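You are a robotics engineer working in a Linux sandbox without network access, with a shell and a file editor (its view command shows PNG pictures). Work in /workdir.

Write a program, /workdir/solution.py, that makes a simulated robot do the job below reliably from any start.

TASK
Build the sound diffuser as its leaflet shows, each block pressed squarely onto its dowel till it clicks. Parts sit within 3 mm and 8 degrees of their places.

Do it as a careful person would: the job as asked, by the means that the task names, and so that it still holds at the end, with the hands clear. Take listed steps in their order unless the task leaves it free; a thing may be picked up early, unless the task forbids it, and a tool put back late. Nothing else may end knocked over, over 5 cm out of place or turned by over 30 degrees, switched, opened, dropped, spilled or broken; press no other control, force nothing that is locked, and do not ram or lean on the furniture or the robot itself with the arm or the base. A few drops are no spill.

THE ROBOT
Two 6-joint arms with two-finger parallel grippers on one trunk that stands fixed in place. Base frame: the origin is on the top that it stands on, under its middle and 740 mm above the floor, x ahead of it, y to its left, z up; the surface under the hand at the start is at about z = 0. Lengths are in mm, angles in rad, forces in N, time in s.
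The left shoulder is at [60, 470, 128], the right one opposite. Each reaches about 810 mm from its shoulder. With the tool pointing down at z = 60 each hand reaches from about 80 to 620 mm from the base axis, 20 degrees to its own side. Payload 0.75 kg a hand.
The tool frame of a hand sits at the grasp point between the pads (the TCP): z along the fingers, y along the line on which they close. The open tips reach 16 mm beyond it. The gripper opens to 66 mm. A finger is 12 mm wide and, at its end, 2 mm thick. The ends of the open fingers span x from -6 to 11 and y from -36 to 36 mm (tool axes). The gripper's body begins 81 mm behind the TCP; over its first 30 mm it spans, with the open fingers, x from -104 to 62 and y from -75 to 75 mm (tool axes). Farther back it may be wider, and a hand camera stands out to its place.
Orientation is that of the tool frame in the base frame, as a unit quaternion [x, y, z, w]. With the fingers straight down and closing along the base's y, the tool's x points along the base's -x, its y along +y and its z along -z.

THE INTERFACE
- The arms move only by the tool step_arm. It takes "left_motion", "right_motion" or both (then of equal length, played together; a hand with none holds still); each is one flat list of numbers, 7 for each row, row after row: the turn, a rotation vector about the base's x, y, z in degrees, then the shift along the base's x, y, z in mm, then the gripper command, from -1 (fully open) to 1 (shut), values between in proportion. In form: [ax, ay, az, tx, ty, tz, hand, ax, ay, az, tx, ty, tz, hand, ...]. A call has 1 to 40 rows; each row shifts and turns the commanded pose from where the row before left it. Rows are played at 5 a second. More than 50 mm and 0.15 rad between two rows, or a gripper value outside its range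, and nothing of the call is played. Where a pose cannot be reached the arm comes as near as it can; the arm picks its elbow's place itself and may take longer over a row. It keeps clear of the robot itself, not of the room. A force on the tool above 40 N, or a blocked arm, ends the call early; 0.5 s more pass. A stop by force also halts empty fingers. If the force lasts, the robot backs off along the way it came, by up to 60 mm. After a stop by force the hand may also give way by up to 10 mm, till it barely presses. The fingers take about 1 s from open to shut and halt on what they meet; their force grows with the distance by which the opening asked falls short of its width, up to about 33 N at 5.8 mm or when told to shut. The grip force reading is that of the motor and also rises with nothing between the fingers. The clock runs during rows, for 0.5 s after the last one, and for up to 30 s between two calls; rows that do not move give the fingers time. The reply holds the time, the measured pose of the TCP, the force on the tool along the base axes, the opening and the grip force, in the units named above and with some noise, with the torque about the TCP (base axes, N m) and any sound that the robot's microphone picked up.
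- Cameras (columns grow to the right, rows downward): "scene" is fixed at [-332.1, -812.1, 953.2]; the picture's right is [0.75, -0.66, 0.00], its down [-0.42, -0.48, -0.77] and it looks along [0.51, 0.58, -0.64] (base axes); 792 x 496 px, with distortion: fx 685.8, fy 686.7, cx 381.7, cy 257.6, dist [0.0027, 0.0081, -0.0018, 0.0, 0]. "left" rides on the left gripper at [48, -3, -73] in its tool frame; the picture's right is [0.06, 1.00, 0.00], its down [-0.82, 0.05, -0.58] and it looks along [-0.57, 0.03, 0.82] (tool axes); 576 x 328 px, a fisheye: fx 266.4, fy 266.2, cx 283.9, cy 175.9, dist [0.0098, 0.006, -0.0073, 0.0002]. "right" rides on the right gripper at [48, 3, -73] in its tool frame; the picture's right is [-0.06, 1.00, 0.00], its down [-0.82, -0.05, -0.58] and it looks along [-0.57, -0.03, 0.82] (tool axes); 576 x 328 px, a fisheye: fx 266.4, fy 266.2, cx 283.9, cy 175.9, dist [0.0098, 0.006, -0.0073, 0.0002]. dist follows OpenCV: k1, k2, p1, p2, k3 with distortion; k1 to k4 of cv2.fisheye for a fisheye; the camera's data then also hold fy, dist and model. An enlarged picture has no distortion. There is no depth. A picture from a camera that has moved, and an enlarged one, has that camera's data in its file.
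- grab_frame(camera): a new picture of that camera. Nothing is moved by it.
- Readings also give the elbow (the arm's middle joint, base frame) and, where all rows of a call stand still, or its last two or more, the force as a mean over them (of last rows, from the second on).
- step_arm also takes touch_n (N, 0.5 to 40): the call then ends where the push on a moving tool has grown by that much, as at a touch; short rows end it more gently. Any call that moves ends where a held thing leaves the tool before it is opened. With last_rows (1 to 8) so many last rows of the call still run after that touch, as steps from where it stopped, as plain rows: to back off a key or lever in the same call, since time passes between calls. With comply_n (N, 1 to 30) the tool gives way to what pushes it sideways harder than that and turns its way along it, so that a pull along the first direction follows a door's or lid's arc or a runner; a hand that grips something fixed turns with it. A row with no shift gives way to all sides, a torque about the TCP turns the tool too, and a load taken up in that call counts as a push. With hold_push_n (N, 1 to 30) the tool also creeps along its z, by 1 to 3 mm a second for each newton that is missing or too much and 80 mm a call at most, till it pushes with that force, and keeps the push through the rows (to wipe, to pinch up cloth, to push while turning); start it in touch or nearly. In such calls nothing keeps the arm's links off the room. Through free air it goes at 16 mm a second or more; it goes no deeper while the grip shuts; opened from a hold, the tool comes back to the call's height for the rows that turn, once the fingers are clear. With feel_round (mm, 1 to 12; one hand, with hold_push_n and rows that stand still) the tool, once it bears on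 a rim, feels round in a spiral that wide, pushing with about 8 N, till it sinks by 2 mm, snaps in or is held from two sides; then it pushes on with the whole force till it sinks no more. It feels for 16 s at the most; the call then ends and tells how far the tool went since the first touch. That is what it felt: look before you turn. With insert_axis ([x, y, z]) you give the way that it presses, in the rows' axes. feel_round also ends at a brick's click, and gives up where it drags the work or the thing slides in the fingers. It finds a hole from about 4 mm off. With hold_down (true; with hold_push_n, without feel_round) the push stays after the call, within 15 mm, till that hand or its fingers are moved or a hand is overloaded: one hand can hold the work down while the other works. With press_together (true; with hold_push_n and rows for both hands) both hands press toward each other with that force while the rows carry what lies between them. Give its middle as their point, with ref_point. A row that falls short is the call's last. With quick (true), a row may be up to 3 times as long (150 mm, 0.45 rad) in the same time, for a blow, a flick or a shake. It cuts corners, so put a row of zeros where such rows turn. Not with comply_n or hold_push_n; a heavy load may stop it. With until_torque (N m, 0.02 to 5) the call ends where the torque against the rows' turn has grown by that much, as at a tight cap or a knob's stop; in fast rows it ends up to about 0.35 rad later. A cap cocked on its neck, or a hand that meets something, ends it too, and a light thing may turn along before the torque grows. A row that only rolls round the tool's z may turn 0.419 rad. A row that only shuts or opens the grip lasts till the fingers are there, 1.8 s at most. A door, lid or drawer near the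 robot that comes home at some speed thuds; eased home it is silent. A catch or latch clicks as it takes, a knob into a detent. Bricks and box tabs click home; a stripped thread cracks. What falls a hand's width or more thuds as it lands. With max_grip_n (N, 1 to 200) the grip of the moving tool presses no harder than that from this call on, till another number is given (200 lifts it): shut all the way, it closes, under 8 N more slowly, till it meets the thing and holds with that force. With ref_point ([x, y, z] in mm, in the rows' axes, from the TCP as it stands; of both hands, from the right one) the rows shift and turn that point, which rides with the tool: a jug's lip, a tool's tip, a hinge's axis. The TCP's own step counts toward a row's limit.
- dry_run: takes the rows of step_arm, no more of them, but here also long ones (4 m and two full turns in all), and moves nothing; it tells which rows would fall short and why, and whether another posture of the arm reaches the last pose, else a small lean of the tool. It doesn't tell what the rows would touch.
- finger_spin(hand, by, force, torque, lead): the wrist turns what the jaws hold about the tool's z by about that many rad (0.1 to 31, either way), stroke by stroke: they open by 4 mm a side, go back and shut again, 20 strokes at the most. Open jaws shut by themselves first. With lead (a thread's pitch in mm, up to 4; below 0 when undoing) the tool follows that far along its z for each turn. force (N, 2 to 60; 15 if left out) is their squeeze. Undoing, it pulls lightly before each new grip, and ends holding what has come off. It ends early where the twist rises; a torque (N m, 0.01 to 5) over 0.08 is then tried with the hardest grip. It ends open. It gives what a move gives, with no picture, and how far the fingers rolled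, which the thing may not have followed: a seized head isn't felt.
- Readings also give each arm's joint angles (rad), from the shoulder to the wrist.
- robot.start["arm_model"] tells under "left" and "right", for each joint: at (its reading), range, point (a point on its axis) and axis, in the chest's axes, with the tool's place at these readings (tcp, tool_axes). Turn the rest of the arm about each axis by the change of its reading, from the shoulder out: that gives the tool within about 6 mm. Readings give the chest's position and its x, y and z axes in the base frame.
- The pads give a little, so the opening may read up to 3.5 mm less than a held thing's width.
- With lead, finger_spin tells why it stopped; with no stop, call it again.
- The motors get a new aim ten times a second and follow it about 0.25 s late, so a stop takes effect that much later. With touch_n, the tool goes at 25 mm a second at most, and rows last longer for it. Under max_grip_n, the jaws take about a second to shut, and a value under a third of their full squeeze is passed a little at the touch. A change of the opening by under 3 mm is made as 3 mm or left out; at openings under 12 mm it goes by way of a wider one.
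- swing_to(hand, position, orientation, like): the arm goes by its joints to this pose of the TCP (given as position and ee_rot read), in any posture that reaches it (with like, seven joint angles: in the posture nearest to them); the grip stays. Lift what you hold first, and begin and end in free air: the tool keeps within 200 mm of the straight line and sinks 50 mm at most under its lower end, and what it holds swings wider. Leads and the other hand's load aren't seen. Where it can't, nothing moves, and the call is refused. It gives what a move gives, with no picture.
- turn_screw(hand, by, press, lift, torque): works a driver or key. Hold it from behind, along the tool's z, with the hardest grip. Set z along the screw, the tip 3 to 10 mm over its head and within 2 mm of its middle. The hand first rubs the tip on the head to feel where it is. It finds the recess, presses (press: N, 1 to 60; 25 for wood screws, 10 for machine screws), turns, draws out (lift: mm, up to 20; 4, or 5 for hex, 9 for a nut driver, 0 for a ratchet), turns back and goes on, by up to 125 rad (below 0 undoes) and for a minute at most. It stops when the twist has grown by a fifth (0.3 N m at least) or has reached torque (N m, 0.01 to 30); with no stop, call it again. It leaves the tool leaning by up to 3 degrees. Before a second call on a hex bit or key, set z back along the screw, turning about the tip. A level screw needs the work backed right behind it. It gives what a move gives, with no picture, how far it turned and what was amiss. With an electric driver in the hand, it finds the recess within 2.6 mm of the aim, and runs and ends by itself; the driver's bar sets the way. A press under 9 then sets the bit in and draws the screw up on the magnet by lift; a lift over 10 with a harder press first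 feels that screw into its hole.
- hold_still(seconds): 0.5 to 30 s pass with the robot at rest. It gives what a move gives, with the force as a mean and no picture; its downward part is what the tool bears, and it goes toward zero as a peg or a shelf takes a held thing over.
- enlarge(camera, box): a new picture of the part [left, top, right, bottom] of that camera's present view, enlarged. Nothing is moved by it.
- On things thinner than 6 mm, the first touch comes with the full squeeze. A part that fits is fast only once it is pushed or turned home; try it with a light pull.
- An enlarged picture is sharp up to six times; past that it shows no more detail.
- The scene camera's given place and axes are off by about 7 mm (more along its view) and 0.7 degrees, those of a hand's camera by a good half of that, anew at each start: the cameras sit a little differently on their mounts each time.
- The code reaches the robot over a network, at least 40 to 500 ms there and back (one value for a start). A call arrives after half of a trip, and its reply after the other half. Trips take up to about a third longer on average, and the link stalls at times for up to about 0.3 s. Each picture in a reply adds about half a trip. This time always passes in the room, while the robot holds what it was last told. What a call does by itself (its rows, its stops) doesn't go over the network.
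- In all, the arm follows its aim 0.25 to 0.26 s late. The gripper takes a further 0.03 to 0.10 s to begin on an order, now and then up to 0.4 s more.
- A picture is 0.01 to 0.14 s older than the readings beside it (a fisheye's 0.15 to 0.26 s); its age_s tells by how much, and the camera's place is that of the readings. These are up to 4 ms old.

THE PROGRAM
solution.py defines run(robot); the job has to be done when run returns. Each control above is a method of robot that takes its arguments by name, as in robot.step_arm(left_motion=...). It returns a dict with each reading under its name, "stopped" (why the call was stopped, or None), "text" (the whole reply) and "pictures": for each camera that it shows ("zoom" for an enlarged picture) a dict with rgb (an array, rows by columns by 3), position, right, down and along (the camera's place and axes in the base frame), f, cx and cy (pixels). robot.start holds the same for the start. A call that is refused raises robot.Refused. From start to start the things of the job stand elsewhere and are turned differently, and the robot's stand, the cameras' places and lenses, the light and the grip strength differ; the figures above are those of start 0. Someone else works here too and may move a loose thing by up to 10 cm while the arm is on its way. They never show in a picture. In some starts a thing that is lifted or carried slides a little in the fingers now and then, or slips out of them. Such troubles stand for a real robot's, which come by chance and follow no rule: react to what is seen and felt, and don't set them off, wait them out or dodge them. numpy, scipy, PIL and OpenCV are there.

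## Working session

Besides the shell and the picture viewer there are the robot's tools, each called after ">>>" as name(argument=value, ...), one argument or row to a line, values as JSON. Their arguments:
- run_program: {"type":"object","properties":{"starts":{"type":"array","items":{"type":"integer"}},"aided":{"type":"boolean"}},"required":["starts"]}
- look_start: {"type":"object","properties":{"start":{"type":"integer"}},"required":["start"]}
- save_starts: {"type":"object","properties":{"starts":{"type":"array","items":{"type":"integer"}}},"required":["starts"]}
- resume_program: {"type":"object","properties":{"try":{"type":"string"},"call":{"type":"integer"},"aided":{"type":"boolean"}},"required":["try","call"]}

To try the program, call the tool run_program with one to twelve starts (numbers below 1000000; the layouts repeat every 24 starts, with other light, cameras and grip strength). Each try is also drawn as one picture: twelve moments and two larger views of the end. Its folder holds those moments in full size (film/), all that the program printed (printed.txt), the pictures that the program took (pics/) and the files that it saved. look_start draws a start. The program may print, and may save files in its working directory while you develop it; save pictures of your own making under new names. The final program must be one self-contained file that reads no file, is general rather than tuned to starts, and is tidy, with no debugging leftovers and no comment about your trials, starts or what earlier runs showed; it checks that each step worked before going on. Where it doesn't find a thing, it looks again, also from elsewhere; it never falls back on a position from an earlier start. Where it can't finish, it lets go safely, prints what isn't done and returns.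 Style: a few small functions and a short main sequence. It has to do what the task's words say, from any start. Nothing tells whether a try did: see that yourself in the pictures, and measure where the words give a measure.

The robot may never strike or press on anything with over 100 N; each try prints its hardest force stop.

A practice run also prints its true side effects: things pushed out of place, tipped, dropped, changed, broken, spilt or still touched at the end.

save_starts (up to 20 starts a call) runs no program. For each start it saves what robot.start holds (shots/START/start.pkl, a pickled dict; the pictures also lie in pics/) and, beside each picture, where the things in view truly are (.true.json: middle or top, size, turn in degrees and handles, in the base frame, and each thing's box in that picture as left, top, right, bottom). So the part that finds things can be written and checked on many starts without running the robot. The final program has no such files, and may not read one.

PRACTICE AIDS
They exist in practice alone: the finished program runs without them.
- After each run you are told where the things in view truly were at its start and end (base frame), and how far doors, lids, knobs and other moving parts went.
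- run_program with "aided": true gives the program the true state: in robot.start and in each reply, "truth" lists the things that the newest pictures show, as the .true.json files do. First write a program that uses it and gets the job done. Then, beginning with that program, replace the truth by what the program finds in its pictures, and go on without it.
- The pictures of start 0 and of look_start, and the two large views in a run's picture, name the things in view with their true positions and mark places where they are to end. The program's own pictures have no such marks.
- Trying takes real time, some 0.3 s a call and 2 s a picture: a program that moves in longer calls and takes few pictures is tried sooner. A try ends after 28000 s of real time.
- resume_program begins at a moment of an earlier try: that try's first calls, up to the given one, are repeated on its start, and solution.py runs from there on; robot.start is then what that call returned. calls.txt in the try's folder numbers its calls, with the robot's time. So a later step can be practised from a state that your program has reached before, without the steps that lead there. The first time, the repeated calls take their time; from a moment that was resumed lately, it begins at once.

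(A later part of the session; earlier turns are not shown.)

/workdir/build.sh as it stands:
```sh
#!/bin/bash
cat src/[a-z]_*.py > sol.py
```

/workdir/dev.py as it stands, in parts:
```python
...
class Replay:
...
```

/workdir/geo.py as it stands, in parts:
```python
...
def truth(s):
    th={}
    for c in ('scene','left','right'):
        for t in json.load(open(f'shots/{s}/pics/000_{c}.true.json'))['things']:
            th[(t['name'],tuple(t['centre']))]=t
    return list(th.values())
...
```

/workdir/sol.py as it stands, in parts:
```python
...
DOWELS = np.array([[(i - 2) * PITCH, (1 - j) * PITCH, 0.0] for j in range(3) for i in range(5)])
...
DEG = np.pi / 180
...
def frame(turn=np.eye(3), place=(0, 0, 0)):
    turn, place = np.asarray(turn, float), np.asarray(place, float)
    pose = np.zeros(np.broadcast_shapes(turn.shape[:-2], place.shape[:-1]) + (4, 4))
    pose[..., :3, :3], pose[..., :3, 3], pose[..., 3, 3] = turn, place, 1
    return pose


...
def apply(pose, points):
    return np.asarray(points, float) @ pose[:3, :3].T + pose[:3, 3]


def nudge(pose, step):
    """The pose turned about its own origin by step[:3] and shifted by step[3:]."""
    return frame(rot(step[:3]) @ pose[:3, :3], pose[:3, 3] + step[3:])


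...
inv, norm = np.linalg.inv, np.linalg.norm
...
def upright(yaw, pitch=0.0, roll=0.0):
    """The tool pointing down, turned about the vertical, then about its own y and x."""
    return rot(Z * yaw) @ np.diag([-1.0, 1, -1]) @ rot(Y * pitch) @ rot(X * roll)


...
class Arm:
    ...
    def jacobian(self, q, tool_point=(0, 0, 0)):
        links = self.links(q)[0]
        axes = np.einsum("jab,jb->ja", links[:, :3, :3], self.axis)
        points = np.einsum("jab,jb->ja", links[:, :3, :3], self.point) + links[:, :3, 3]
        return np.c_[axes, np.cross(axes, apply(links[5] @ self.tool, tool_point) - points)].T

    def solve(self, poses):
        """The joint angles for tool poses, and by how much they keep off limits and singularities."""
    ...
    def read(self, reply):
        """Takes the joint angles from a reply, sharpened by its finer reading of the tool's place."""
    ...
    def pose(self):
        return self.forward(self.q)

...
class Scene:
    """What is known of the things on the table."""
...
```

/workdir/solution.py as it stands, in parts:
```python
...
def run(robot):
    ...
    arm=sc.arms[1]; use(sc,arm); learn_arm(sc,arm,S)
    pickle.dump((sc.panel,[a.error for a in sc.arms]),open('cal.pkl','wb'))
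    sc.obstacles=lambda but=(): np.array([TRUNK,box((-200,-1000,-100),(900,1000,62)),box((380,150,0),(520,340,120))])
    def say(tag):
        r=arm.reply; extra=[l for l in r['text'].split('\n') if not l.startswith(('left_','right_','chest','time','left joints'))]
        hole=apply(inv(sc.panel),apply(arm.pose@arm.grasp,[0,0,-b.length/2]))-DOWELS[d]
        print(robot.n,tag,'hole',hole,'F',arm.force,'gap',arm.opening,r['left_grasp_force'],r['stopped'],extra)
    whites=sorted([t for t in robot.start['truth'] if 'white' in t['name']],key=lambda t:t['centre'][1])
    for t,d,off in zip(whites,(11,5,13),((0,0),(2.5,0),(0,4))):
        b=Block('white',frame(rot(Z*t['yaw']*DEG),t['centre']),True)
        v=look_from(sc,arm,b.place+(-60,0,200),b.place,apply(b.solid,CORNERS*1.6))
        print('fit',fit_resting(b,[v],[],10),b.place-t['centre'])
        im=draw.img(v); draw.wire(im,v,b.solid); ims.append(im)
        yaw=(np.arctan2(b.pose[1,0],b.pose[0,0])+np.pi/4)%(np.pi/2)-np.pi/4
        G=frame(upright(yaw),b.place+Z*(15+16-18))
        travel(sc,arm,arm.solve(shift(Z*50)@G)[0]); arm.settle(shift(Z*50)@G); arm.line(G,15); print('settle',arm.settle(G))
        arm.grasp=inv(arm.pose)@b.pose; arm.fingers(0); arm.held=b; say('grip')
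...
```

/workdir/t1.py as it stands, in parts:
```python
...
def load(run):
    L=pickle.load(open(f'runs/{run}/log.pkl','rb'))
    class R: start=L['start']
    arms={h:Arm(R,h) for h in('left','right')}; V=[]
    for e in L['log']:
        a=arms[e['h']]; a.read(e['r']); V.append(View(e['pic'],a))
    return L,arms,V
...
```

```bash
cd /workdir && cat src/f_world.py src/g_survey.py dev.py draw.py geo.py
```

```text
# ---------------------------------------------------------------- moving about

TRUNK = box((-90, -65, 0), (65, 65, 400))
SWEET = rot(Y * -8 * DEG) @ Z       # the direction, in tool axes, in which the camera sees past the fingers


def furniture(edge):
    """The leaflets and their shelf, given the frame of the shelf's front edge."""
    leaflets = shift((5, 0, 0)) @ frame(rot(Y * 20 * DEG)) @ box((0, -1200, 0), (200, 1200, 420))
    return [edge @ box((0, -1200, -22), (300, 1200, 0)), edge @ leaflets]


class Scene:
    """What is known of the things on the table."""

    def __init__(self, robot):
        self.robot = robot
        self.arms = [Arm(robot, "right"), Arm(robot, "left")]
        self.shelf = shift((485, 0, 90))
        self.panel = None
        self.blocks = None

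    def obstacles(self, but=()):
        if self.blocks is None:
            return np.array([TRUNK, box((-200, -1000, -100), (900, 1000, 135)), *furniture(self.shelf)])


def body(arm, q, opening=None):
    """The boxes of the hand, of what it holds and of the forearm, for rows of joint angles."""
    links = arm.links(q)
    parts = gripper(arm.opening if opening is None else opening)
    if arm.held is not None:
        parts = np.r_[parts, [arm.grasp @ arm.held.shape]]
    along = arm.point[4] - arm.point[2]
    axes = np.c_[along / 2, 36 * arm.axis[2], 30 * np.cross(along / norm(along), arm.axis[2])]
    forearm = links[:, 2] @ frame(axes, arm.point[2] + along / 2)
    return np.concatenate([(links[:, 5] @ arm.tool)[:, None] @ parts, forearm[:, None]], 1)


def clearance(boxes, obstacles, enough=30.0):
    """For each row of boxes, its least distance from the obstacles."""
    flat = boxes.reshape(-1, 4, 4)
    result = np.full(len(flat), float(enough))
    for obstacle in obstacles:
        local = inv(obstacle) @ flat
        rough = (np.abs(local[:, :3, 3]) - np.abs(local[:, :3, :3]).sum(-1) - 1) * norm(obstacle[:3, :3], axis=0)
        near = np.flatnonzero(rough.max(1) < result)
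        if len(near):
            result[near] = np.minimum(result[near], gaps(flat[near], obstacle[None])[:, 0])
    return result.reshape(boxes.shape[:-2]).min(-1)


def travel(scene, arm, goal, margin=15.0):
    """Takes the arm through free air to the joint angles `goal`."""
    obstacles = scene.obstacles(but=[arm.held])

    def room(a, b):
        return clearance(body(arm, np.linspace(a, b, 25)), obstacles, margin)

    def raised(q, by):
        pose = arm.forward(q)
        inward = (arm.point[0] - pose[:3, 3]) * (1, 1, 0)
        high, spare = arm.solve(shift(by * (Z + 0.6 * inward / norm(inward) - 0.3 * X)) @ pose)
        return [high] if spare > -0.05 else []

    start = arm.q
    need = min(margin, room(start, start)[0] - 2, room(goal, goal)[0] - 2)
    routes = [[start, *(raised(start, a) if a else []), *(raised(goal, b) if b else []), goal]
              for a, b in sorted(itertools.product((0, 40, 90, 150), repeat=2), key=sum)]
    for route in routes + [[start, *raised(start, 40), rest_posture(arm), *raised(goal, 40), goal]]:
        legs = list(zip(route, route[1:]))
        if all(room(a, b).min() >= need for a, b in legs):
            pace = 42.0 if arm.held is None else 32.0
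            if arm.follow(np.concatenate([arm.swing_path(a, b, pace) for a, b in legs])):
                raise Trouble("the %s arm was stopped on its way" % arm.side)
            return
    raise Trouble("no free way for the %s arm" % arm.side)


def rest_posture(arm):
    return arm.solve(frame(upright(-0.4 * arm.sign), (270, 440 * arm.sign, 300)))[0]


def use(scene, arm):
    """Takes the other arm out of this one's way."""
    for other in scene.arms:
        if other is not arm and np.abs(other.q - rest_posture(other)).max() > 0.1:
            travel(scene, other, rest_posture(other))


def vantages(scene, arm, eyes, target, yaws):
    """The free postures that put the camera at one of the eyes, facing the target, and which eye."""
    poses = []
    for eye, yaw in itertools.product(eyes, yaws):
        level = upright(yaw)
        turn = Rotation.align_vectors([target - eye], [level @ SWEET])[0].as_matrix() @ level
        poses.append(frame(turn, eye - turn @ arm.mount[:3, 3]))
    q, spare = arm.solve(np.array(poses))
    good = spare > 0
    good[good] = clearance(body(arm, q[good]), scene.obstacles(but=[arm.held])) > 15 if good.any() else []
    return q[good], np.repeat(np.arange(len(eyes)), len(yaws))[good]


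def look_from(scene, arm, eye, target, points=None, yaws=(0, -0.4, 0.4, -0.8, 0.8)):
    """A picture of the target from the eye, or from as near to it as the arm can come."""
    eye, target = np.array(eye, float), np.array(target, float)
    home = np.array([200, 400 * arm.sign, 380])
    q, _ = vantages(scene, arm, [eye + (home - eye) * t for t in np.linspace(0, 1, 11)], target, yaws)
    if not len(q):
        raise Trouble("no place to look from")
    travel(scene, arm, q[0])
    return look(arm, points)


# ---------------------------------------------------------------- getting to know the table

def spread_out(q, count, first):
    """Some of the postures, as unlike as can be, in an order that keeps the ways short."""
    weighted, chosen = q * (2, 2, 1, 1.5, 2, 0.5), []
    distance = norm(weighted - weighted.mean(0), axis=1)
    for _ in range(min(count, len(q))):
        chosen.append(distance.argmax())
        new = norm(weighted - weighted[chosen[-1]], axis=1)
        distance = np.minimum(distance, new) if len(chosen) > 1 else new
    tour = [first]
    while chosen:
        chosen.sort(key=lambda i: np.abs(q[i] - tour[-1]).max())
        tour.append(q[chosen.pop(0)])
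    return tour[1:]


def sight_dowels(scene, view, sightings):
    """Adds the view's dowels, if it shows them, to the calibration."""
    known = scene.panel is not None
    found = find_dowels(view, scene.panel[:3, 3] if known else (380, 0), 220 if known else 340)
    if found:
        panel, pixels, clear = found
        if known and panel[:3, 0] @ scene.panel[:3, 0] < 0:
            panel, pixels, clear = panel @ frame(rot(Z * np.pi)), pixels[::-1], clear[::-1]
        sightings.append((view, pixels, clear))
        scene.panel, _ = calibrate(scene.arms, scene.panel if known else panel, sightings)
    return bool(found)


def learn_arm(scene, arm, sightings):
    """Looks at the bare panel from many sides, to learn how the arm's readings err."""
    for y in (-40, 90, -150):
        if scene.panel is None:
            target = (380, -y * arm.sign, MAT)
            sight_dowels(scene, look_from(scene, arm, (320, (60 - y) * arm.sign, 370), target), sightings)
    if scene.panel is None:
        raise Trouble("the panel is nowhere to be seen")
    middle = scene.panel[:3, 3]
    eyes = [middle + distance * rot(Z * around * DEG) @ rot(Y * lean * DEG) @ Z
            for distance in (250, 330) for lean in (12, 28, 42) for around in range(0, 360, 30)]
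    q, _ = vantages(scene, arm, eyes, middle, np.arange(-3, 3, 0.5))
    for posture in spread_out(q, 8, arm.q):
        travel(scene, arm, posture)
        sight_dowels(scene, look(arm, apply(scene.panel, DOWELS * (1.3, 2.1, 1)), 20), sightings)
    if sum(view.arm is arm for view, _, _ in sightings) < 4:
        raise Trouble("the %s camera does not show the dowels" % arm.side)


def overview(scene, arm):
    """Pictures of the arm's half of the table from several places."""
    views = []
    for x, y, to in ((230, 130, 120), (400, 170, 200), (400, 400, 350), (230, 450, 400), (150, 280, 280)):
        target = np.array([370 if x > 200 else 300, to * arm.sign, 30])
        views.append(look_from(scene, arm, (x, y * arm.sign, 380), target))
    return views

"""Dev only: records replies for offline replay."""
import pickle,numpy as np,cv2,time
def pack(r):
    r=dict(r); r['pictures']={k:{**p,'rgb':cv2.imencode('.png',p['rgb'])[1].tobytes()} for k,p in r.get('pictures',{}).items()}; return r
def unpack(r):
    r=dict(r); r['pictures']={k:{**p,'rgb':cv2.imdecode(np.frombuffer(p['rgb'],'u1'),1)} for k,p in r['pictures'].items()}; return r
class Rec:
    def __init__(s,robot):
        s.robot=robot; s.start=robot.start; s.Refused=robot.Refused; s.f=open('log.pkl','wb'); s.n=0; s.put(('start',{},pack(robot.start)))
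    def put(s,x): pickle.dump(x,s.f); s.f.flush()
    def __getattr__(s,name):
        def call(**k):
            r=getattr(s.robot,name)(**k); s.n+=1; s.put((name,k,pack(r))); s.last=r; return r
        return call
def read(run):
    out=[]; f=open(f'/workdir/runs/{run}/log.pkl','rb')
    while True:
        try: out.append(pickle.load(f))
        except Exception: return out
class End(BaseException): pass
class Replay:
    Refused=type('Refused',(Exception,),{})
    def __init__(s,run,stop=None): s.L=read(run); s.start=unpack(s.L[0][2]); s.n=0; s.stop=stop or len(s.L)-1
    def __getattr__(s,name):
        def call(**k):
            if s.n>=s.stop: raise End('end')
            s.n+=1; n,kk,r=s.L[s.n]
            if n!=name: raise End(f'diverged at {s.n}: {name} vs {n}')
            s.last=unpack(r); return s.last
        return call
def views(run):
    """All hand views of a log, with the arms."""
    import sol
    R=Replay(run); sc=sol.Scene(R); V=[]; arms={a.side:a for a in sc.arms}
    for i,(n,k,r) in enumerate(R.L[1:],1):
        if n=='enlarge': v=sol.View(unpack(r)['pictures']['zoom'],arms.get(k['camera'])); v.call=i; V.append(v)
        elif 'left_position' in r:
            for h,a in arms.items():
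                if h+'_motion' in k or n!='step_arm': a.read(r)
    return sc,V
def calibrated(run):
    sc,V=views(run); sc.panel,err=pickle.load(open(f'/workdir/runs/{run}/cal.pkl','rb'))
    for a,e in zip(sc.arms,err): a.error=e
    for v in V:
        if v.arm: v.update()
    return sc,V
import cv2,numpy as np,itertools
import sol
def wire(im,view,shape,col=(0,255,0),s=1):
    C=sol.apply(shape,sol.CORNERS)
    for i,j in itertools.combinations(range(8),2):
        if np.abs(sol.CORNERS[i]-sol.CORNERS[j]).sum()==2:
            L=sol.apply(sol.inv(view.pose),C[[i,j]])
            if L[:,2].min()<5: continue
            p=np.clip((view.pixels(C[[i,j]])+.5)*s-.5,-1e4,1e4); cv2.line(im,tuple((p[0]*16).astype(int).tolist()),tuple((p[1]*16).astype(int).tolist()),col,1,cv2.LINE_AA,4)
def img(view,g=.7,s=1):
    im=np.ascontiguousarray((255*(view.rgb[...,::-1]/255)**g).astype('u1'))
    return im if s==1 else cv2.resize(im,None,fx=s,fy=s,interpolation=cv2.INTER_AREA if s<1 else cv2.INTER_CUBIC)
def dots(im,view,P,col=(0,255,0),s=1):
    for p in view.pixels(P): cv2.circle(im,tuple(int(round(x*s)) for x in np.clip(p,-1e4,1e4)),1,col,-1)
def sheet(ims,n,path='/tmp/a.png'):
    h=max(i.shape[0] for i in ims); w=max(i.shape[1] for i in ims)
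    ims=[cv2.copyMakeBorder(i,0,h-i.shape[0],0,w-i.shape[1],0) for i in ims]
    while len(ims)%n: ims.append(ims[0]*0)
    cv2.imwrite(path,np.vstack([np.hstack(ims[i:i+n]) for i in range(0,len(ims),n)]))
import numpy as np, cv2, pickle, json
def load(s): return pickle.load(open(f'shots/{s}/start.pkl','rb'))
def truth(s):
    th={}
    for c in ('scene','left','right'):
        for t in json.load(open(f'shots/{s}/pics/000_{c}.true.json'))['things']:
            th[(t['name'],tuple(t['centre']))]=t
    return list(th.values())
def proj(p,P):
    P=np.asarray(P,float); R=np.array([p['right'],p['down'],p['along']],float)
    c=(P-np.array(p['position']))@R.T
    x,y,z=c[...,0],c[...,1],c[...,2]
    m=p.get('model')
    if m=='fisheye':
        r=np.hypot(x,y)+1e-9; th=np.arctan2(r,z); k=p['dist']
        td=th*(1+k[0]*th**2+k[1]*th**4+k[2]*th**6+k[3]*th**8)
        a,b=x/r*td,y/r*td
    elif m=='radial':
        a,b=x/z,y/z; r2=a*a+b*b; k=p['dist']; g=1+k[0]*r2+k[1]*r2**2+k[4]*r2**3
        a,b=a*g+2*k[2]*a*b+k[3]*(r2+2*a*a), b*g+k[2]*(r2+2*b*b)+2*k[3]*a*b
    else: a,b=x/z,y/z
    return np.stack([p['f']*a+p['cx'],p.get('fy',p['f'])*b+p['cy']],-1)
```

View /workdir/shots/7/pics/000_scene.png

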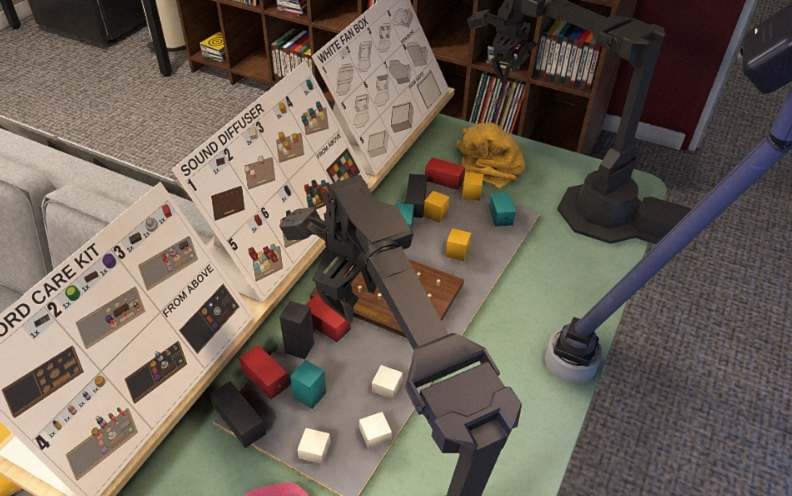

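```bash
cd /workdir && ls runs runs/009_start7 && cat runs/009_start7/printed.txt | head -30; python3 -c "
import geo
for t in geo.truth(7): print({k:v for k,v in t.items() if k not in ('box',)})
"
```

```text
runs:
003_start0
004_start0
005_start12
005_start7
006_start0
007_start0
007_start25
008_start1
008_start4
009_start7

runs/009_start7:
cal.pkl
calls.txt
film
film.png
log.pkl
pics
printed.txt
solution.py
fit 0.7241780548649048 [-8.4 -1.  -1. ]
settle 0.5961856414657802
33 grip hole [-61.5 268.7 -31.8] F [ 2.8 -3.8  0. ] gap 43.2 32.8 None []
held 0.6330605035008405 [-0.3  0.2  0.2 -0.6 -0.6  0.4]
Traceback (most recent call last):
  File "solution.py", line 30, in run
    travel(sc,arm,arm.solve(shift(Z*60)@T)[0]); arm.line(shift(Z*20)@T,15); print('settle',arm.settle(shift(Z*20)@T,.5,hole,8)); say('above')
                                                ~~~~~~~~^^^^^^^^^^^^^^^^^^
  File "/workdir/sol.py", line 249, in line
    return self.follow(self.line_path(self.pose, pose, pace), **options)
                       ~~~~~~~~~~~~~~^^^^^^^^^^^^^^^^^^^^^^^
  File "/workdir/sol.py", line 245, in line_path
    raise Trouble("the arm cannot reach that far")
sol.Trouble: the arm cannot reach that far
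{'name': 'diffuser panel', 'centre': [397.0, 11.0, 25.0], 'size': [270.0, 190.0, 31.0], 'yaw': -180.0, 'tilt': 0, 'foot_top_z': [9.0, 40.0]}
{'name': 'red diffuser block', 'centre': [499.0, 315.0, 31.0], 'size': [44.0, 44.0, 90.0], 'yaw': -14.0, 'tilt': 90, 'foot_top_z': [9.0, 53.0]}
{'name': 'yellow diffuser block', 'centre': [410.0, -264.0, 34.0], 'size': [44.0, 44.0, 50.0], 'yaw': -93.0, 'tilt': 0, 'foot_top_z': [9.0, 59.0]}
{'name': 'black diffuser block', 'centre': [489.0, 413.0, 31.0], 'size': [44.0, 44.0, 110.0], 'yaw': 77.0, 'tilt': 90, 'foot_top_z': [9.0, 53.0]}
{'name': 'white diffuser block', 'centre': [288.0, 224.0, 24.0], 'size': [44.0, 44.0, 30.0], 'yaw': 95.0, 'tilt': 0, 'foot_top_z': [9.0, 39.0]}
{'name': 'teal diffuser block', 'centre': [460.0, -187.0, 31.0], 'size': [44.0, 44.0, 70.0], 'yaw': -79.0, 'tilt': 90, 'foot_top_z': [9.0, 53.0]}
{'name': 'white diffuser block', 'centre': [338.0, 400.0, 24.0], 'size': [44.0, 44.0, 30.0], 'yaw': 103.0, 'tilt': 0, 'foot_top_z': [9.0, 39.0]}
{'name': 'black diffuser block', 'centre': [472.0, -282.0, 31.0], 'size': [44.0, 44.0, 110.0], 'yaw': -79.0, 'tilt': 90, 'foot_top_z': [9.0, 53.0]}
{'name': 'teal diffuser block', 'centre': [405.0, 308.0, 44.0], 'size': [44.0, 44.0, 70.0], 'yaw': -96.0, 'tilt': 0, 'foot_top_z': [9.0, 79.0]}
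{'name': 'red diffuser block', 'centre': [446.0, -393.0, 31.0], 'size': [44.0, 44.0, 90.0], 'yaw': -102.0, 'tilt': 90, 'foot_top_z': [9.0, 53.0]}
{'name': 'yellow diffuser block', 'centre': [364.0, -375.0, 34.0], 'size': [44.0, 44.0, 50.0], 'yaw': 107.0, 'tilt': 0, 'foot_top_z': [9.0, 59.0]}
{'name': 'teal diffuser block', 'centre': [271.0, -331.0, 31.0], 'size': [44.0, 44.0, 70.0], 'yaw': -46.0, 'tilt': 90, 'foot_top_z': [9.0, 53.0]}
{'name': 'white diffuser block', 'centre': [259.0, 324.0, 24.0], 'size': [44.0, 44.0, 30.0], 'yaw': -130.0, 'tilt': 0, 'foot_top_z': [9.0, 39.0]}
{'name': 'yellow diffuser block', 'centre': [313.0, -168.0, 34.0], 'size': [44.0, 44.0, 50.0], 'yaw': -172.0, 'tilt': 0, 'foot_top_z': [9.0, 59.0]}
{'name': 'black diffuser block', 'centre': [481.0, 224.0, 64.0], 'size': [44.0, 44.0, 110.0], 'yaw': -84.0, 'tilt': 0, 'foot_top_z': [9.0, 119.0]}
{'name': 'red diffuser block', 'centre': [463.0, 149.0, 31.0], 'size': [44.0, 44.0, 90.0], 'yaw': 167.0, 'tilt': 90, 'foot_top_z': [9.0, 53.0]}
```

```bash
cd /workdir && python3 - <<'E'
s=open('solution.py').read()
s=s.replace("for t,d,off in zip(whites,(11,5,13),((0,0),(2.5,0),(0,4))):","near=np.argsort(norm(apply(sc.panel,DOWELS)[:,:2]-(60,470),axis=1)); print(near)\n    for t,d,off in zip(whites,near[[0,3,4]],((0,0),(2.5,0),(0,4))):")
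s=s.replace("print(robot.n,tag,","print(robot.n,tag,round(r['time'],1),")
open('solution.py','w').write(s)
E
./build.sh; python3 - <<'E'
import sys; sys.path.insert(0,'/workdir')
from sol import *; import pickle
p,_=pickle.load(open('/workdir/runs/009_start7/cal.pkl','rb'))
d=norm(apply(p,DOWELS)[:,:2]-(60,470),axis=1); print(np.argsort(d),np.sort(d))
E
```

```text
[ 0  1  5  2  6  3 10  7 11  4  8 12  9 13 14] [484.23306291 508.23658155 524.8817269  535.12539309 547.10473317
 564.48733354 566.34968445 572.16986182 587.00487656 595.95697246
 599.72086206 610.43384984 629.43138934 636.33029541 664.40575297]
```

>>> run_program(
  starts=[7],
  aided=true,
)

```text
start 7: the program ran to its end; ended at 183 s after 134 calls; force stops 0; side effects: none; picture: runs/010_start7/film.png
truly, at the start (base frame, mm): diffuser panel middle [397.0, 11.0, 25.0], turned -180.0 degrees; red diffuser block middle [499.0, 315.0, 31.0], turned -14.0 degrees; yellow diffuser block middle [410.0, -264.0, 34.0], turned -93.0 degrees; black diffuser block middle [489.0, 413.0, 31.0], turned 77.0 degrees; white diffuser block middle [288.0, 224.0, 24.0], turned 95.0 degrees; teal diffuser block middle [460.0, -187.0, 31.0], turned -79.0 degrees; white diffuser block middle [338.0, 400.0, 24.0], turned 103.0 degrees; black diffuser block middle [472.0, -282.0, 31.0], turned -79.0 degrees; teal diffuser block middle [405.0, 308.0, 44.0], turned -96.0 degrees; red diffuser block middle [446.0, -393.0, 31.0], turned -102.0 degrees; yellow diffuser block middle [364.0, -375.0, 34.0], turned 107.0 degrees; teal diffuser block middle [271.0, -331.0, 31.0], turned -46.0 degrees; white diffuser block middle [259.0, 324.0, 24.0], turned -130.0 degrees; yellow diffuser block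 middle [313.0, -168.0, 34.0], turned -172.0 degrees; black diffuser block middle [481.0, 224.0, 64.0], turned -84.0 degrees; red diffuser block middle [463.0, 149.0, 31.0], turned 167.0 degrees
truly, at the end (base frame, mm): diffuser panel middle [397.0, 10.0, 25.0], turned -180.0 degrees; red diffuser block middle [499.0, 315.0, 31.0], turned -14.0 degrees; yellow diffuser block middle [410.0, -264.0, 34.0], turned -93.0 degrees; black diffuser block middle [489.0, 412.0, 31.0], turned 77.0 degrees; white diffuser block middle [304.0, 44.0, 50.0], turned 90.0 degrees; teal diffuser block middle [460.0, -187.0, 31.0], turned -57.0 degrees; white diffuser block middle [351.0, 2.0, 42.0], turned 90.0 degrees; black diffuser block middle [472.0, -283.0, 31.0], turned -79.0 degrees; teal diffuser block middle [405.0, 307.0, 44.0], turned -96.0 degrees; red diffuser block middle [446.0, -393.0, 31.0], turned -103.0 degrees; yellow diffuser block middle [364.0, -375.0, 34.0], turned 107.0 degrees; teal diffuser block middle [271.0, -332.0, 31.0], turned -47.0 degrees; white diffuser block middle [400.0, 47.0, 50.0], turned -90.0 degrees; yellow diffuser block middle [313.0, -169.0, 34.0], turned -172.0 degrees; black diffuser block middle [481.0, 224.0, 64.0], turned -84.0 degrees; red diffuser block middle [464.0, 148.0, 31.0], turned 167.0 degrees
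ap 43.2 33.6 None []
81 down 119.8 hole [ 3.8 -1.4  4.2] F [ 1.8 -1.5  2.8] gap 43.2 33.2 None []
82 down 120.8 hole [ 3.5 -1.4  1.4] F [ 2.1 -1.6  3.9] gap 43.2 32.6 None []
83 down 121.8 hole [ 3.4 -1.7 -1.5] F [0.5 0.  2.3] gap 43.2 33.0 None []
84 down 122.8 hole [ 3.4 -1.9 -1.9] F [0.2 0.6 6.6] gap 43.2 33.1 None []
85 down 123.8 hole [ 3.3 -1.8 -2. ] F [ 5.1 -4.9 12.4] gap 43.2 33.1 None []
86 down 124.8 hole [ 3.4 -1.9 -2. ] F [ 3.1 -4.4 14.2] gap 43.2 33.0 None []
87 down 125.7 hole [ 3.4 -1.9 -2. ] F [ 4.  -3.6 16.4] gap 43.2 32.8 None []
88 down 126.7 hole [ 3.5 -1.9 -2. ] F [ 2.4 -3.  17.1] gap 43.2 33.1 None []
89 down 127.7 hole [ 3.5 -2.  -2. ] F [ 1.2 -0.3 20.4] gap 43.2 32.9 None []
90 down 128.7 hole [ 3.6 -2.1 -2.1] F [ 0.4  1.3 22.4] gap 43.2 32.7 None []
91 down 129.6 hole [ 3.6 -2.1 -2.1] F [ 0.3  1.5 23.6] gap 43.2 33.1 None []
92 down 130.6 hole [ 3.9 -2.2 -2.4] F [-0.6  2.1 25.7] gap 43.2 32.4 None []
93 down 131.6 hole [ 4.1 -2.2 -2.6] F [-5.2  8.3 26.3] gap 43.2 32.7 None []
94 open 133.6 hole [ 4.4 -1.8 -2.3] F [-2.3  3.7 -0.7] gap 60.1 0.1 None []
fit 0.8276564428733866 [-6.3 -2.4 -0.1]
settle 0.9064179031460883
104 grip 147.5 hole [-10.4 398.1 -31.4] F [ 4.  -1.7 -0.9] gap 43.2 32.7 None []
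held 0.6897199791421643 [-0.  -0.4  0.1 -0.8 -0.2 -0.4]
settle 1.3317544219438997
116 above 164.5 hole [-1.   4.8  4.9] F [ 5.  -9.1 -4.5] gap 43.2 32.2 None []
118 down 165.7 hole [-0.2  3.7  4.9] F [-4.3  6.1  0.9] gap 43.2 32.6 None []
119 down 166.7 hole [-0.6  4.5  1.7] F [-4.9  7.3  0.4] gap 43.2 32.7 None []
120 down 167.7 hole [0.5 2.9 0.3] F [-1.3  0.8  3.5] gap 43.2 32.9 None []
121 down 168.6 hole [ 0.6  2.7 -1.1] F [  5.1 -10.    9. ] gap 43.2 33.2 None []
122 down 169.7 hole [ 0.6  2.6 -1.1] F [ 4.1 -8.2 11.5] gap 43.2 33.2 None []
123 down 170.7 hole [ 0.7  2.4 -1.2] F [ 3.3 -6.6 11.8] gap 43.2 33.2 None []
124 down 171.7 hole [ 0.7  2.4 -1.2] F [ 2.4 -4.9 14.3] gap 43.2 32.6 None []
125 down 172.7 hole [ 0.8  2.4 -1.2] F [ 1.1 -3.  16.1] gap 43.2 32.6 None []
126 down 173.7 hole [ 0.8  2.5 -1.4] F [-0.6 -1.7 19. ] gap 43.2 33.0 None []
127 down 174.7 hole [ 1.1  2.  -1.4] F [-0.3 -0.3 20.8] gap 43.2 33.0 None []
128 down 175.6 hole [ 1.1  2.  -1.4] F [-1.2  1.  21.8] gap 43.2 33.2 None []
129 down 176.6 hole [  0.9  -0.6 -13.1] F [ 2.4 -4.2 14.6] gap 43.2 33.3 None []
130 down 177.6 hole [  1.   -0.7 -13.2] F [ 2.2 -4.4 18.3] gap 43.2 32.7 None []
131 open 179.6 hole [  0.6   0.3 -13.1] F [-4.3  5.1 -0.7] gap 60.1 0.1 None []
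```

```bash
cd /workdir && head -45 runs/010_start7/printed.txt
```

```text
[ 0  1  5  2  6  3 10  7 11  4  8 12  9 13 14]
fit 0.762249468963632 [-8.  -1.7 -0.3]
settle 0.9957449996945726
31 grip 62.6 hole [-15.7 176.5 -32.2] F [-2.5  1.7  3. ] gap 43.2 32.8 None []
held 0.6785795130960731 [-0.1 -0.6  0.1 -1.3  0.1 -0.3]
settle 0.2791403772816139
41 above 74.3 hole [ 0.1 -0.3  6.1] F [ 1.5 -1.   1.5] gap 43.2 33.3 None []
43 down 75.5 hole [-0.7 -0.6  3.1] F [-0.8  3.7  2.3] gap 43.2 32.7 None []
44 down 76.5 hole [-0.  -1.8  0.9] F [0.3 1.1 2.3] gap 43.2 33.3 None []
45 down 77.5 hole [ 0.4 -3.1 -1. ] F [ 1.3 -0.9  2.8] gap 43.2 32.5 None []
46 down 78.5 hole [ 0.3 -3.  -1.5] F [ 3.6 -6.3 11. ] gap 43.2 33.0 None []
47 down 79.6 hole [ 0.4 -3.  -1.6] F [ 2.3 -3.8 13.2] gap 43.2 33.1 None []
48 down 80.6 hole [ 0.4 -3.1 -1.4] F [ 0.1  0.7 14.2] gap 43.2 32.7 None []
49 down 81.6 hole [ 0.4 -3.1 -1.5] F [-0.3 -0.7 18.4] gap 43.2 33.2 None []
50 down 82.6 hole [ 0.5 -3.2 -1.6] F [-0.1  1.9 20.8] gap 43.2 32.3 None []
51 down 83.6 hole [ 0.5 -3.3 -1.5] F [-1.8  3.1 22.2] gap 43.2 32.8 None []
52 down 84.5 hole [ 0.8 -3.7 -1.7] F [-1.5  2.6 25.6] gap 43.2 33.0 None []
53 down 85.5 hole [ 0.7 -3.8 -1.9] F [-3.5  9.1 26.4] gap 43.2 32.8 None []
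54 down 86.5 hole [ 1.2 -3.9 -3.2] F [-2.5  4.9 30.3] gap 43.4 32.7 None []
55 down 87.5 hole [ 1.6 -3.9 -5.5] F [-3.4  5.9 29.1] gap 42.9 32.4 None []
56 open 89.1 hole [ 1.5 -3.9 -5.3] F [ 0.9 -0.3  0.4] gap 59.8 0.2 None []
fit 0.7135957467868757 [-6.4 -1.6 -0.2]
settle 0.9025055399788435
67 grip 103.6 hole [-134.3  275.9  -32.4] F [-6.   3.4  1.5] gap 43.2 33.0 None []
held 0.7706521105182432 [-0.  -0.7  0.1 -0.8  0.  -0.6]
settle 0.6476975204287959
79 above 118.7 hole [ 1.9 -0.3  5.2] F [ 4.4 -4.7 -1.5] gap 43.2 33.6 None []
81 down 119.8 hole [ 3.8 -1.4  4.2] F [ 1.8 -1.5  2.8] gap 43.2 33.2 None []
82 down 120.8 hole [ 3.5 -1.4  1.4] F [ 2.1 -1.6  3.9] gap 43.2 32.6 None []
83 down 121.8 hole [ 3.4 -1.7 -1.5] F [0.5 0.  2.3] gap 43.2 33.0 None []
84 down 122.8 hole [ 3.4 -1.9 -1.9] F [0.2 0.6 6.6] gap 43.2 33.1 None []
85 down 123.8 hole [ 3.3 -1.8 -2. ] F [ 5.1 -4.9 12.4] gap 43.2 33.1 None []
86 down 124.8 hole [ 3.4 -1.9 -2. ] F [ 3.1 -4.4 14.2] gap 43.2 33.0 None []
87 down 125.7 hole [ 3.4 -1.9 -2. ] F [ 4.  -3.6 16.4] gap 43.2 32.8 None []
88 down 126.7 hole [ 3.5 -1.9 -2. ] F [ 2.4 -3.  17.1] gap 43.2 33.1 None []
89 down 127.7 hole [ 3.5 -2.  -2. ] F [ 1.2 -0.3 20.4] gap 43.2 32.9 None []
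90 down 128.7 hole [ 3.6 -2.1 -2.1] F [ 0.4  1.3 22.4] gap 43.2 32.7 None []
91 down 129.6 hole [ 3.6 -2.1 -2.1] F [ 0.3  1.5 23.6] gap 43.2 33.1 None []
92 down 130.6 hole [ 3.9 -2.2 -2.4] F [-0.6  2.1 25.7] gap 43.2 32.4 None []
93 down 131.6 hole [ 4.1 -2.2 -2.6] F [-5.2  8.3 26.3] gap 43.2 32.7 None []
94 open 133.6 hole [ 4.4 -1.8 -2.3] F [-2.3  3.7 -0.7] gap 60.1 0.1 None []
fit 0.8276564428733866 [-6.3 -2.4 -0.1]
settle 0.9064179031460883
104 grip 147.5 hole [-10.4 398.1 -31.4] F [ 4.  -1.7 -0.9] gap 43.2 32.7 None []
held 0.6897199791421643 [-0.  -0.4  0.1 -0.8 -0.2 -0.4]
```

View /workdir/runs/010_start7/s.png

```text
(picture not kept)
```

```bash
cd /workdir
cat > k1.py <<'E'
import sys; sys.path.insert(0,'/workdir')
from sol import *; import dev
np.set_printoptions(suppress=True,linewidth=200,precision=2)
R=dev.Replay('010_start7'); sc=Scene(R); a=sc.arms[1]
cmd=frame(upright(0),a.pose[:3,3]+6*Z)
D=[];T=[];N=[];Q=[]
for i,(n,k,r) in enumerate(R.L[1:],1):
    if n=='step_arm' and 'left_motion' in k:
        for row in np.reshape(k['left_motion'],(-1,7)): cmd=nudge(cmd,np.r_[row[:3]*DEG,row[3:6]])
        a.read(r); qc=a.solve(cmd)[0]; J=a.jacobian(a.motors)
        tau=J.T@np.r_[r['left_ft_torque'],np.array(r['left_ft_force'])/1000]
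        D.append((qc-a.motors)*1000);T.append(tau);N.append(i);Q.append(a.motors)
        if 40<i<58 or 115<i<133: print(i,D[-1],tau,(Q[-1]-Q[-2])*1000)
D=np.array(D);T=np.array(T)
print(R.L[50][2]['text'])
for j in range(6):
    m=np.array([(43<=n<=55) for n in N]); print(j,np.polyfit(D[m,j]/1000,T[m,j],1),end=' ')
    m=np.array([(81<=n<=93) for n in N]); print(np.polyfit(D[m,j]/1000,T[m,j],1),end=' ')
    m=np.array([(118<=n<=130) for n in N]); print(np.polyfit(D[m,j]/1000,T[m,j],1))
E
python3 k1.py
```

```text
41 [  4.73  -6.82 -12.25   1.79   6.09  -4.07] [-0.46 -0.86 -0.94 -0.15 -0.36  0.06] [ 1.23  0.22 -0.2   0.34  6.91  0.55]
43 [ 2.74 -9.66 -7.16  2.73 -5.36 -4.32] [-0.6  -0.76  0.54 -0.21  0.86  0.05] [ 2.04  5.92  0.14 -0.91 -1.86  0.17]
44 [  2.62 -10.62  -2.73   2.59  -4.83  -4.34] [-0.42 -0.97 -0.32 -0.21  0.26  0.03] [ 0.12  4.1   0.72  0.13 -8.81  0.06]
45 [  2.57 -11.5    2.44   1.65  -5.54  -4.19] [-0.33 -1.36 -1.12 -0.16 -0.19 -0.01] [ 0.05  4.1  -0.15  0.92 -7.55 -0.1 ]
46 [  2.51  -7.67   4.81   1.61 -11.07  -4.18] [-0.11 -5.59 -5.04  0.03 -1.22  0.08] [ 0.06 -0.53  2.54  0.02 -2.67  0.03]
47 [  2.49  -2.28   5.84   1.96 -14.61  -4.21] [-0.13 -6.46 -4.81 -0.03 -0.64  0.06] [ 0.02 -2.01  3.76 -0.36 -4.62  0.08]
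48 [  2.35   1.68  10.08   1.79 -21.87  -3.22] [-0.3  -6.46 -3.47 -0.09  0.51  0.09] [ 0.14 -0.51  0.44  0.15 -0.87 -0.95]
49 [  2.29   9.28   7.46   2.13 -21.26  -4.27] [ 0.22 -8.54 -4.95  0.11  0.32  0.08] [ 0.07 -4.08  7.18 -0.36 -8.7   1.1 ]
50 [  2.19  14.57   8.74   2.45 -24.89  -4.33] [-0.51 -9.5  -4.94 -0.18  0.8   0.08] [ 0.09 -1.68  3.17 -0.33 -4.42  0.11]
51 [  2.24  19.4   11.23   2.   -30.43  -4.2 ] [ -0.06 -10.02  -4.75   0.01   1.2    0.09] [-0.05 -1.17  1.85  0.43 -2.46 -0.09]
52 [  2.24  26.85   8.51   2.26 -28.06  -4.22] [ -0.07 -11.65  -5.86  -0.04   1.1    0.08] [  0.    -3.71   6.94  -0.28 -10.34   0.07]
53 [  2.21  30.74  11.55   1.79 -33.87  -4.12] [ -0.74 -11.55  -4.05  -0.26   2.48   0.05] [ 0.03 -0.07  1.07  0.46 -2.11 -0.05]
54 [  2.    33.95  12.26   3.87 -35.55  -3.57] [ -0.16 -13.72  -6.41  -0.05   1.62   0.04] [ 0.2   0.67  3.29 -2.1  -6.21 -0.5 ]
55 [  2.6   37.74   8.16   3.99 -30.93  -3.3 ] [ -0.01 -13.06  -5.68  -0.05   1.84   0.04] [ -0.6    0.17   7.99  -0.13 -12.47  -0.22]
56 [  2.33  38.1    8.14   4.4  -31.17  -3.52] [-0.32 -0.23 -0.32 -0.13 -0.13  0.01] [ 0.28 -0.36  0.02 -0.41  0.24  0.22]
57 [ -0.35 -28.75 -27.75   3.3    8.97  -4.29] [-0.48  2.63  1.59 -0.32 -0.05 -0.11] [  2.58 -32.03 -83.75   0.68 155.19   8.57]
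116 [ -5.   -28.4  -32.84   3.35  14.79   0.05] [ 0.17  1.76 -1.24  0.02 -2.18  0.09] [-0.78 -3.74  1.57  0.07 14.53 -3.46]
118 [ -4.61  -6.58 -17.65   2.96   6.15  -1.78] [ 0.34 -0.03  1.55  0.04  1.53 -0.07] [-0.34  0.38 -0.55  0.4  -5.21  1.82]
119 [ -4.48 -10.44 -11.14   2.79  -3.33  -1.62] [0.15 0.43 2.11 0.04 1.88 0.06] [-0.13  5.41  0.73  0.15  0.69 -0.06]
120 [ -4.25 -11.43  -4.06   3.02  -2.83  -1.46] [ 0.31 -1.74 -0.63  0.11  0.36  0.07] [-0.23  2.65 -0.04 -0.25 -9.2  -0.05]
121 [-4.43 -8.77 -3.61  3.28 -2.96 -1.51] [ 0.41 -5.45 -5.24  0.1  -2.09  0.06] [ 0.19 -0.89  6.4  -0.28 -8.49  0.16]
122 [-4.29 -5.73  0.78  2.81 -9.09 -1.31] [ 0.36 -6.68 -5.49  0.1  -1.69  0.07] [-0.14 -1.16  2.28  0.46 -2.41 -0.09]
123 [ -3.95  -0.9    1.84   1.72 -11.07  -0.98] [ 0.28 -6.66 -5.09  0.02 -1.26  0.05] [-0.34 -2.85  5.42  1.06 -6.47 -0.23]
124 [ -3.82   5.8   -0.26   1.58 -11.51  -0.84] [ 0.23 -7.9  -5.38  0.06 -0.9   0.05] [-0.13 -4.61  8.39  0.12 -7.94 -0.03]
125 [ -3.68  10.14   1.7    1.1  -15.43  -0.65] [ 0.29 -8.67 -5.3   0.06 -0.39  0.04] [-0.14 -2.16  4.16  0.45 -4.39 -0.08]
126 [ -3.91  14.54   3.29   1.85 -19.58  -0.73] [  0.73 -10.12  -5.68   0.18   0.     0.03] [ 0.23 -2.11  4.36 -0.77 -4.08  0.19]
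127 [ -3.75  23.07  -2.26   1.54 -14.23  -0.59] [  0.16 -11.02  -5.98   0.02   0.19   0.06] [ -0.16  -6.15  11.33   0.28 -13.51  -0.03]
128 [ -3.47  26.3    1.95   0.85 -20.71  -1.3 ] [  0.26 -11.42  -5.84   0.03   0.55   0.01] [-0.28 -0.75  1.4   0.67 -1.61  0.81]
129 [-4.45 10.78  0.55 -3.36 -3.75 -0.4 ] [ 0.02 -8.15 -5.42  0.19 -0.85  0.06] [  0.98  18.09   6.84   4.19 -24.98  -0.79]
130 [-4.53 15.64  1.65 -3.08 -6.97 -0.39] [  0.22 -10.09  -6.47   0.22  -0.8    0.01] [ 0.09 -2.19  4.19 -0.31 -4.73  0.09]
131 [ -4.28  15.69   1.77  -2.85 -11.78  -0.27] [0.56 0.79 1.82 0.14 1.24 0.01] [-0.26 -0.05 -0.12 -0.23  4.81 -0.12]
132 [ -2.49 -44.56   3.73  -2.3  -16.98   6.08] [ 0.24  2.73  1.62  0.04  0.06 -0.04] [  -1.83   -2.59 -167.79   -0.4   210.84    0.15]
time: 82.6
left_position: [301.1, 39.8, 63.0]
left_ee_rot: [-0.004, 1.0, -0.018, 0.015]
left_ft_force: [-0.1, 1.9, 20.8]
left_ft_torque: [0.58, 0.29, 0.09]
left_finger_gap: 43.2
left_grasp_force: 32.3
left_joint angles: [1.063, 0.517, 0.0, 1.382, -0.007, 1.196, 1.072]
left_elbow: [157.2, 294.8, 358.8]
right_position: [266.0, -441.0, 300.3]
right_ee_rot: [-0.2, 0.98, 0.002, 0.001]
right_ft_force: [0.3, 0.3, 0.5]
right_ft_torque: [0.01, -0.02, 0.05]
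right_finger_gap: 66.0
right_grasp_force: 0.1
right_joint angles: [0.136, -0.466, 0.0, 1.777, 0.003, 1.831, -0.267]
right_elbow: [-20.9, -480.8, 423.0]
left joints allow a turn about the tool's z of: [4.014, -1.92]
chest position: [-0.1, 0.1, 128.0]
chest axes: [[1.0, 0.0, 0.0002], [0.0, 1.0, 0.0], [-0.0002, 0.0, 1.0]]
0 [-167.87    0.15] [94.58 -0.98] [55.43  0.52]
1 [-237.42   -5.25] [-219.24   -5.47] [-273.1    -5.42]
2 [-328.36   -1.86] [-199.91   -4.5 ] [-437.55   -4.98]
3 [-1.84 -0.08] [-32.02  -0.01] [-19.11   0.12]
4 [-66.89  -0.69] [-62.6   -0.54] [25.68 -0.04]
5 [1.73 0.06] [-5.98  0.07] [20.19  0.06]
```

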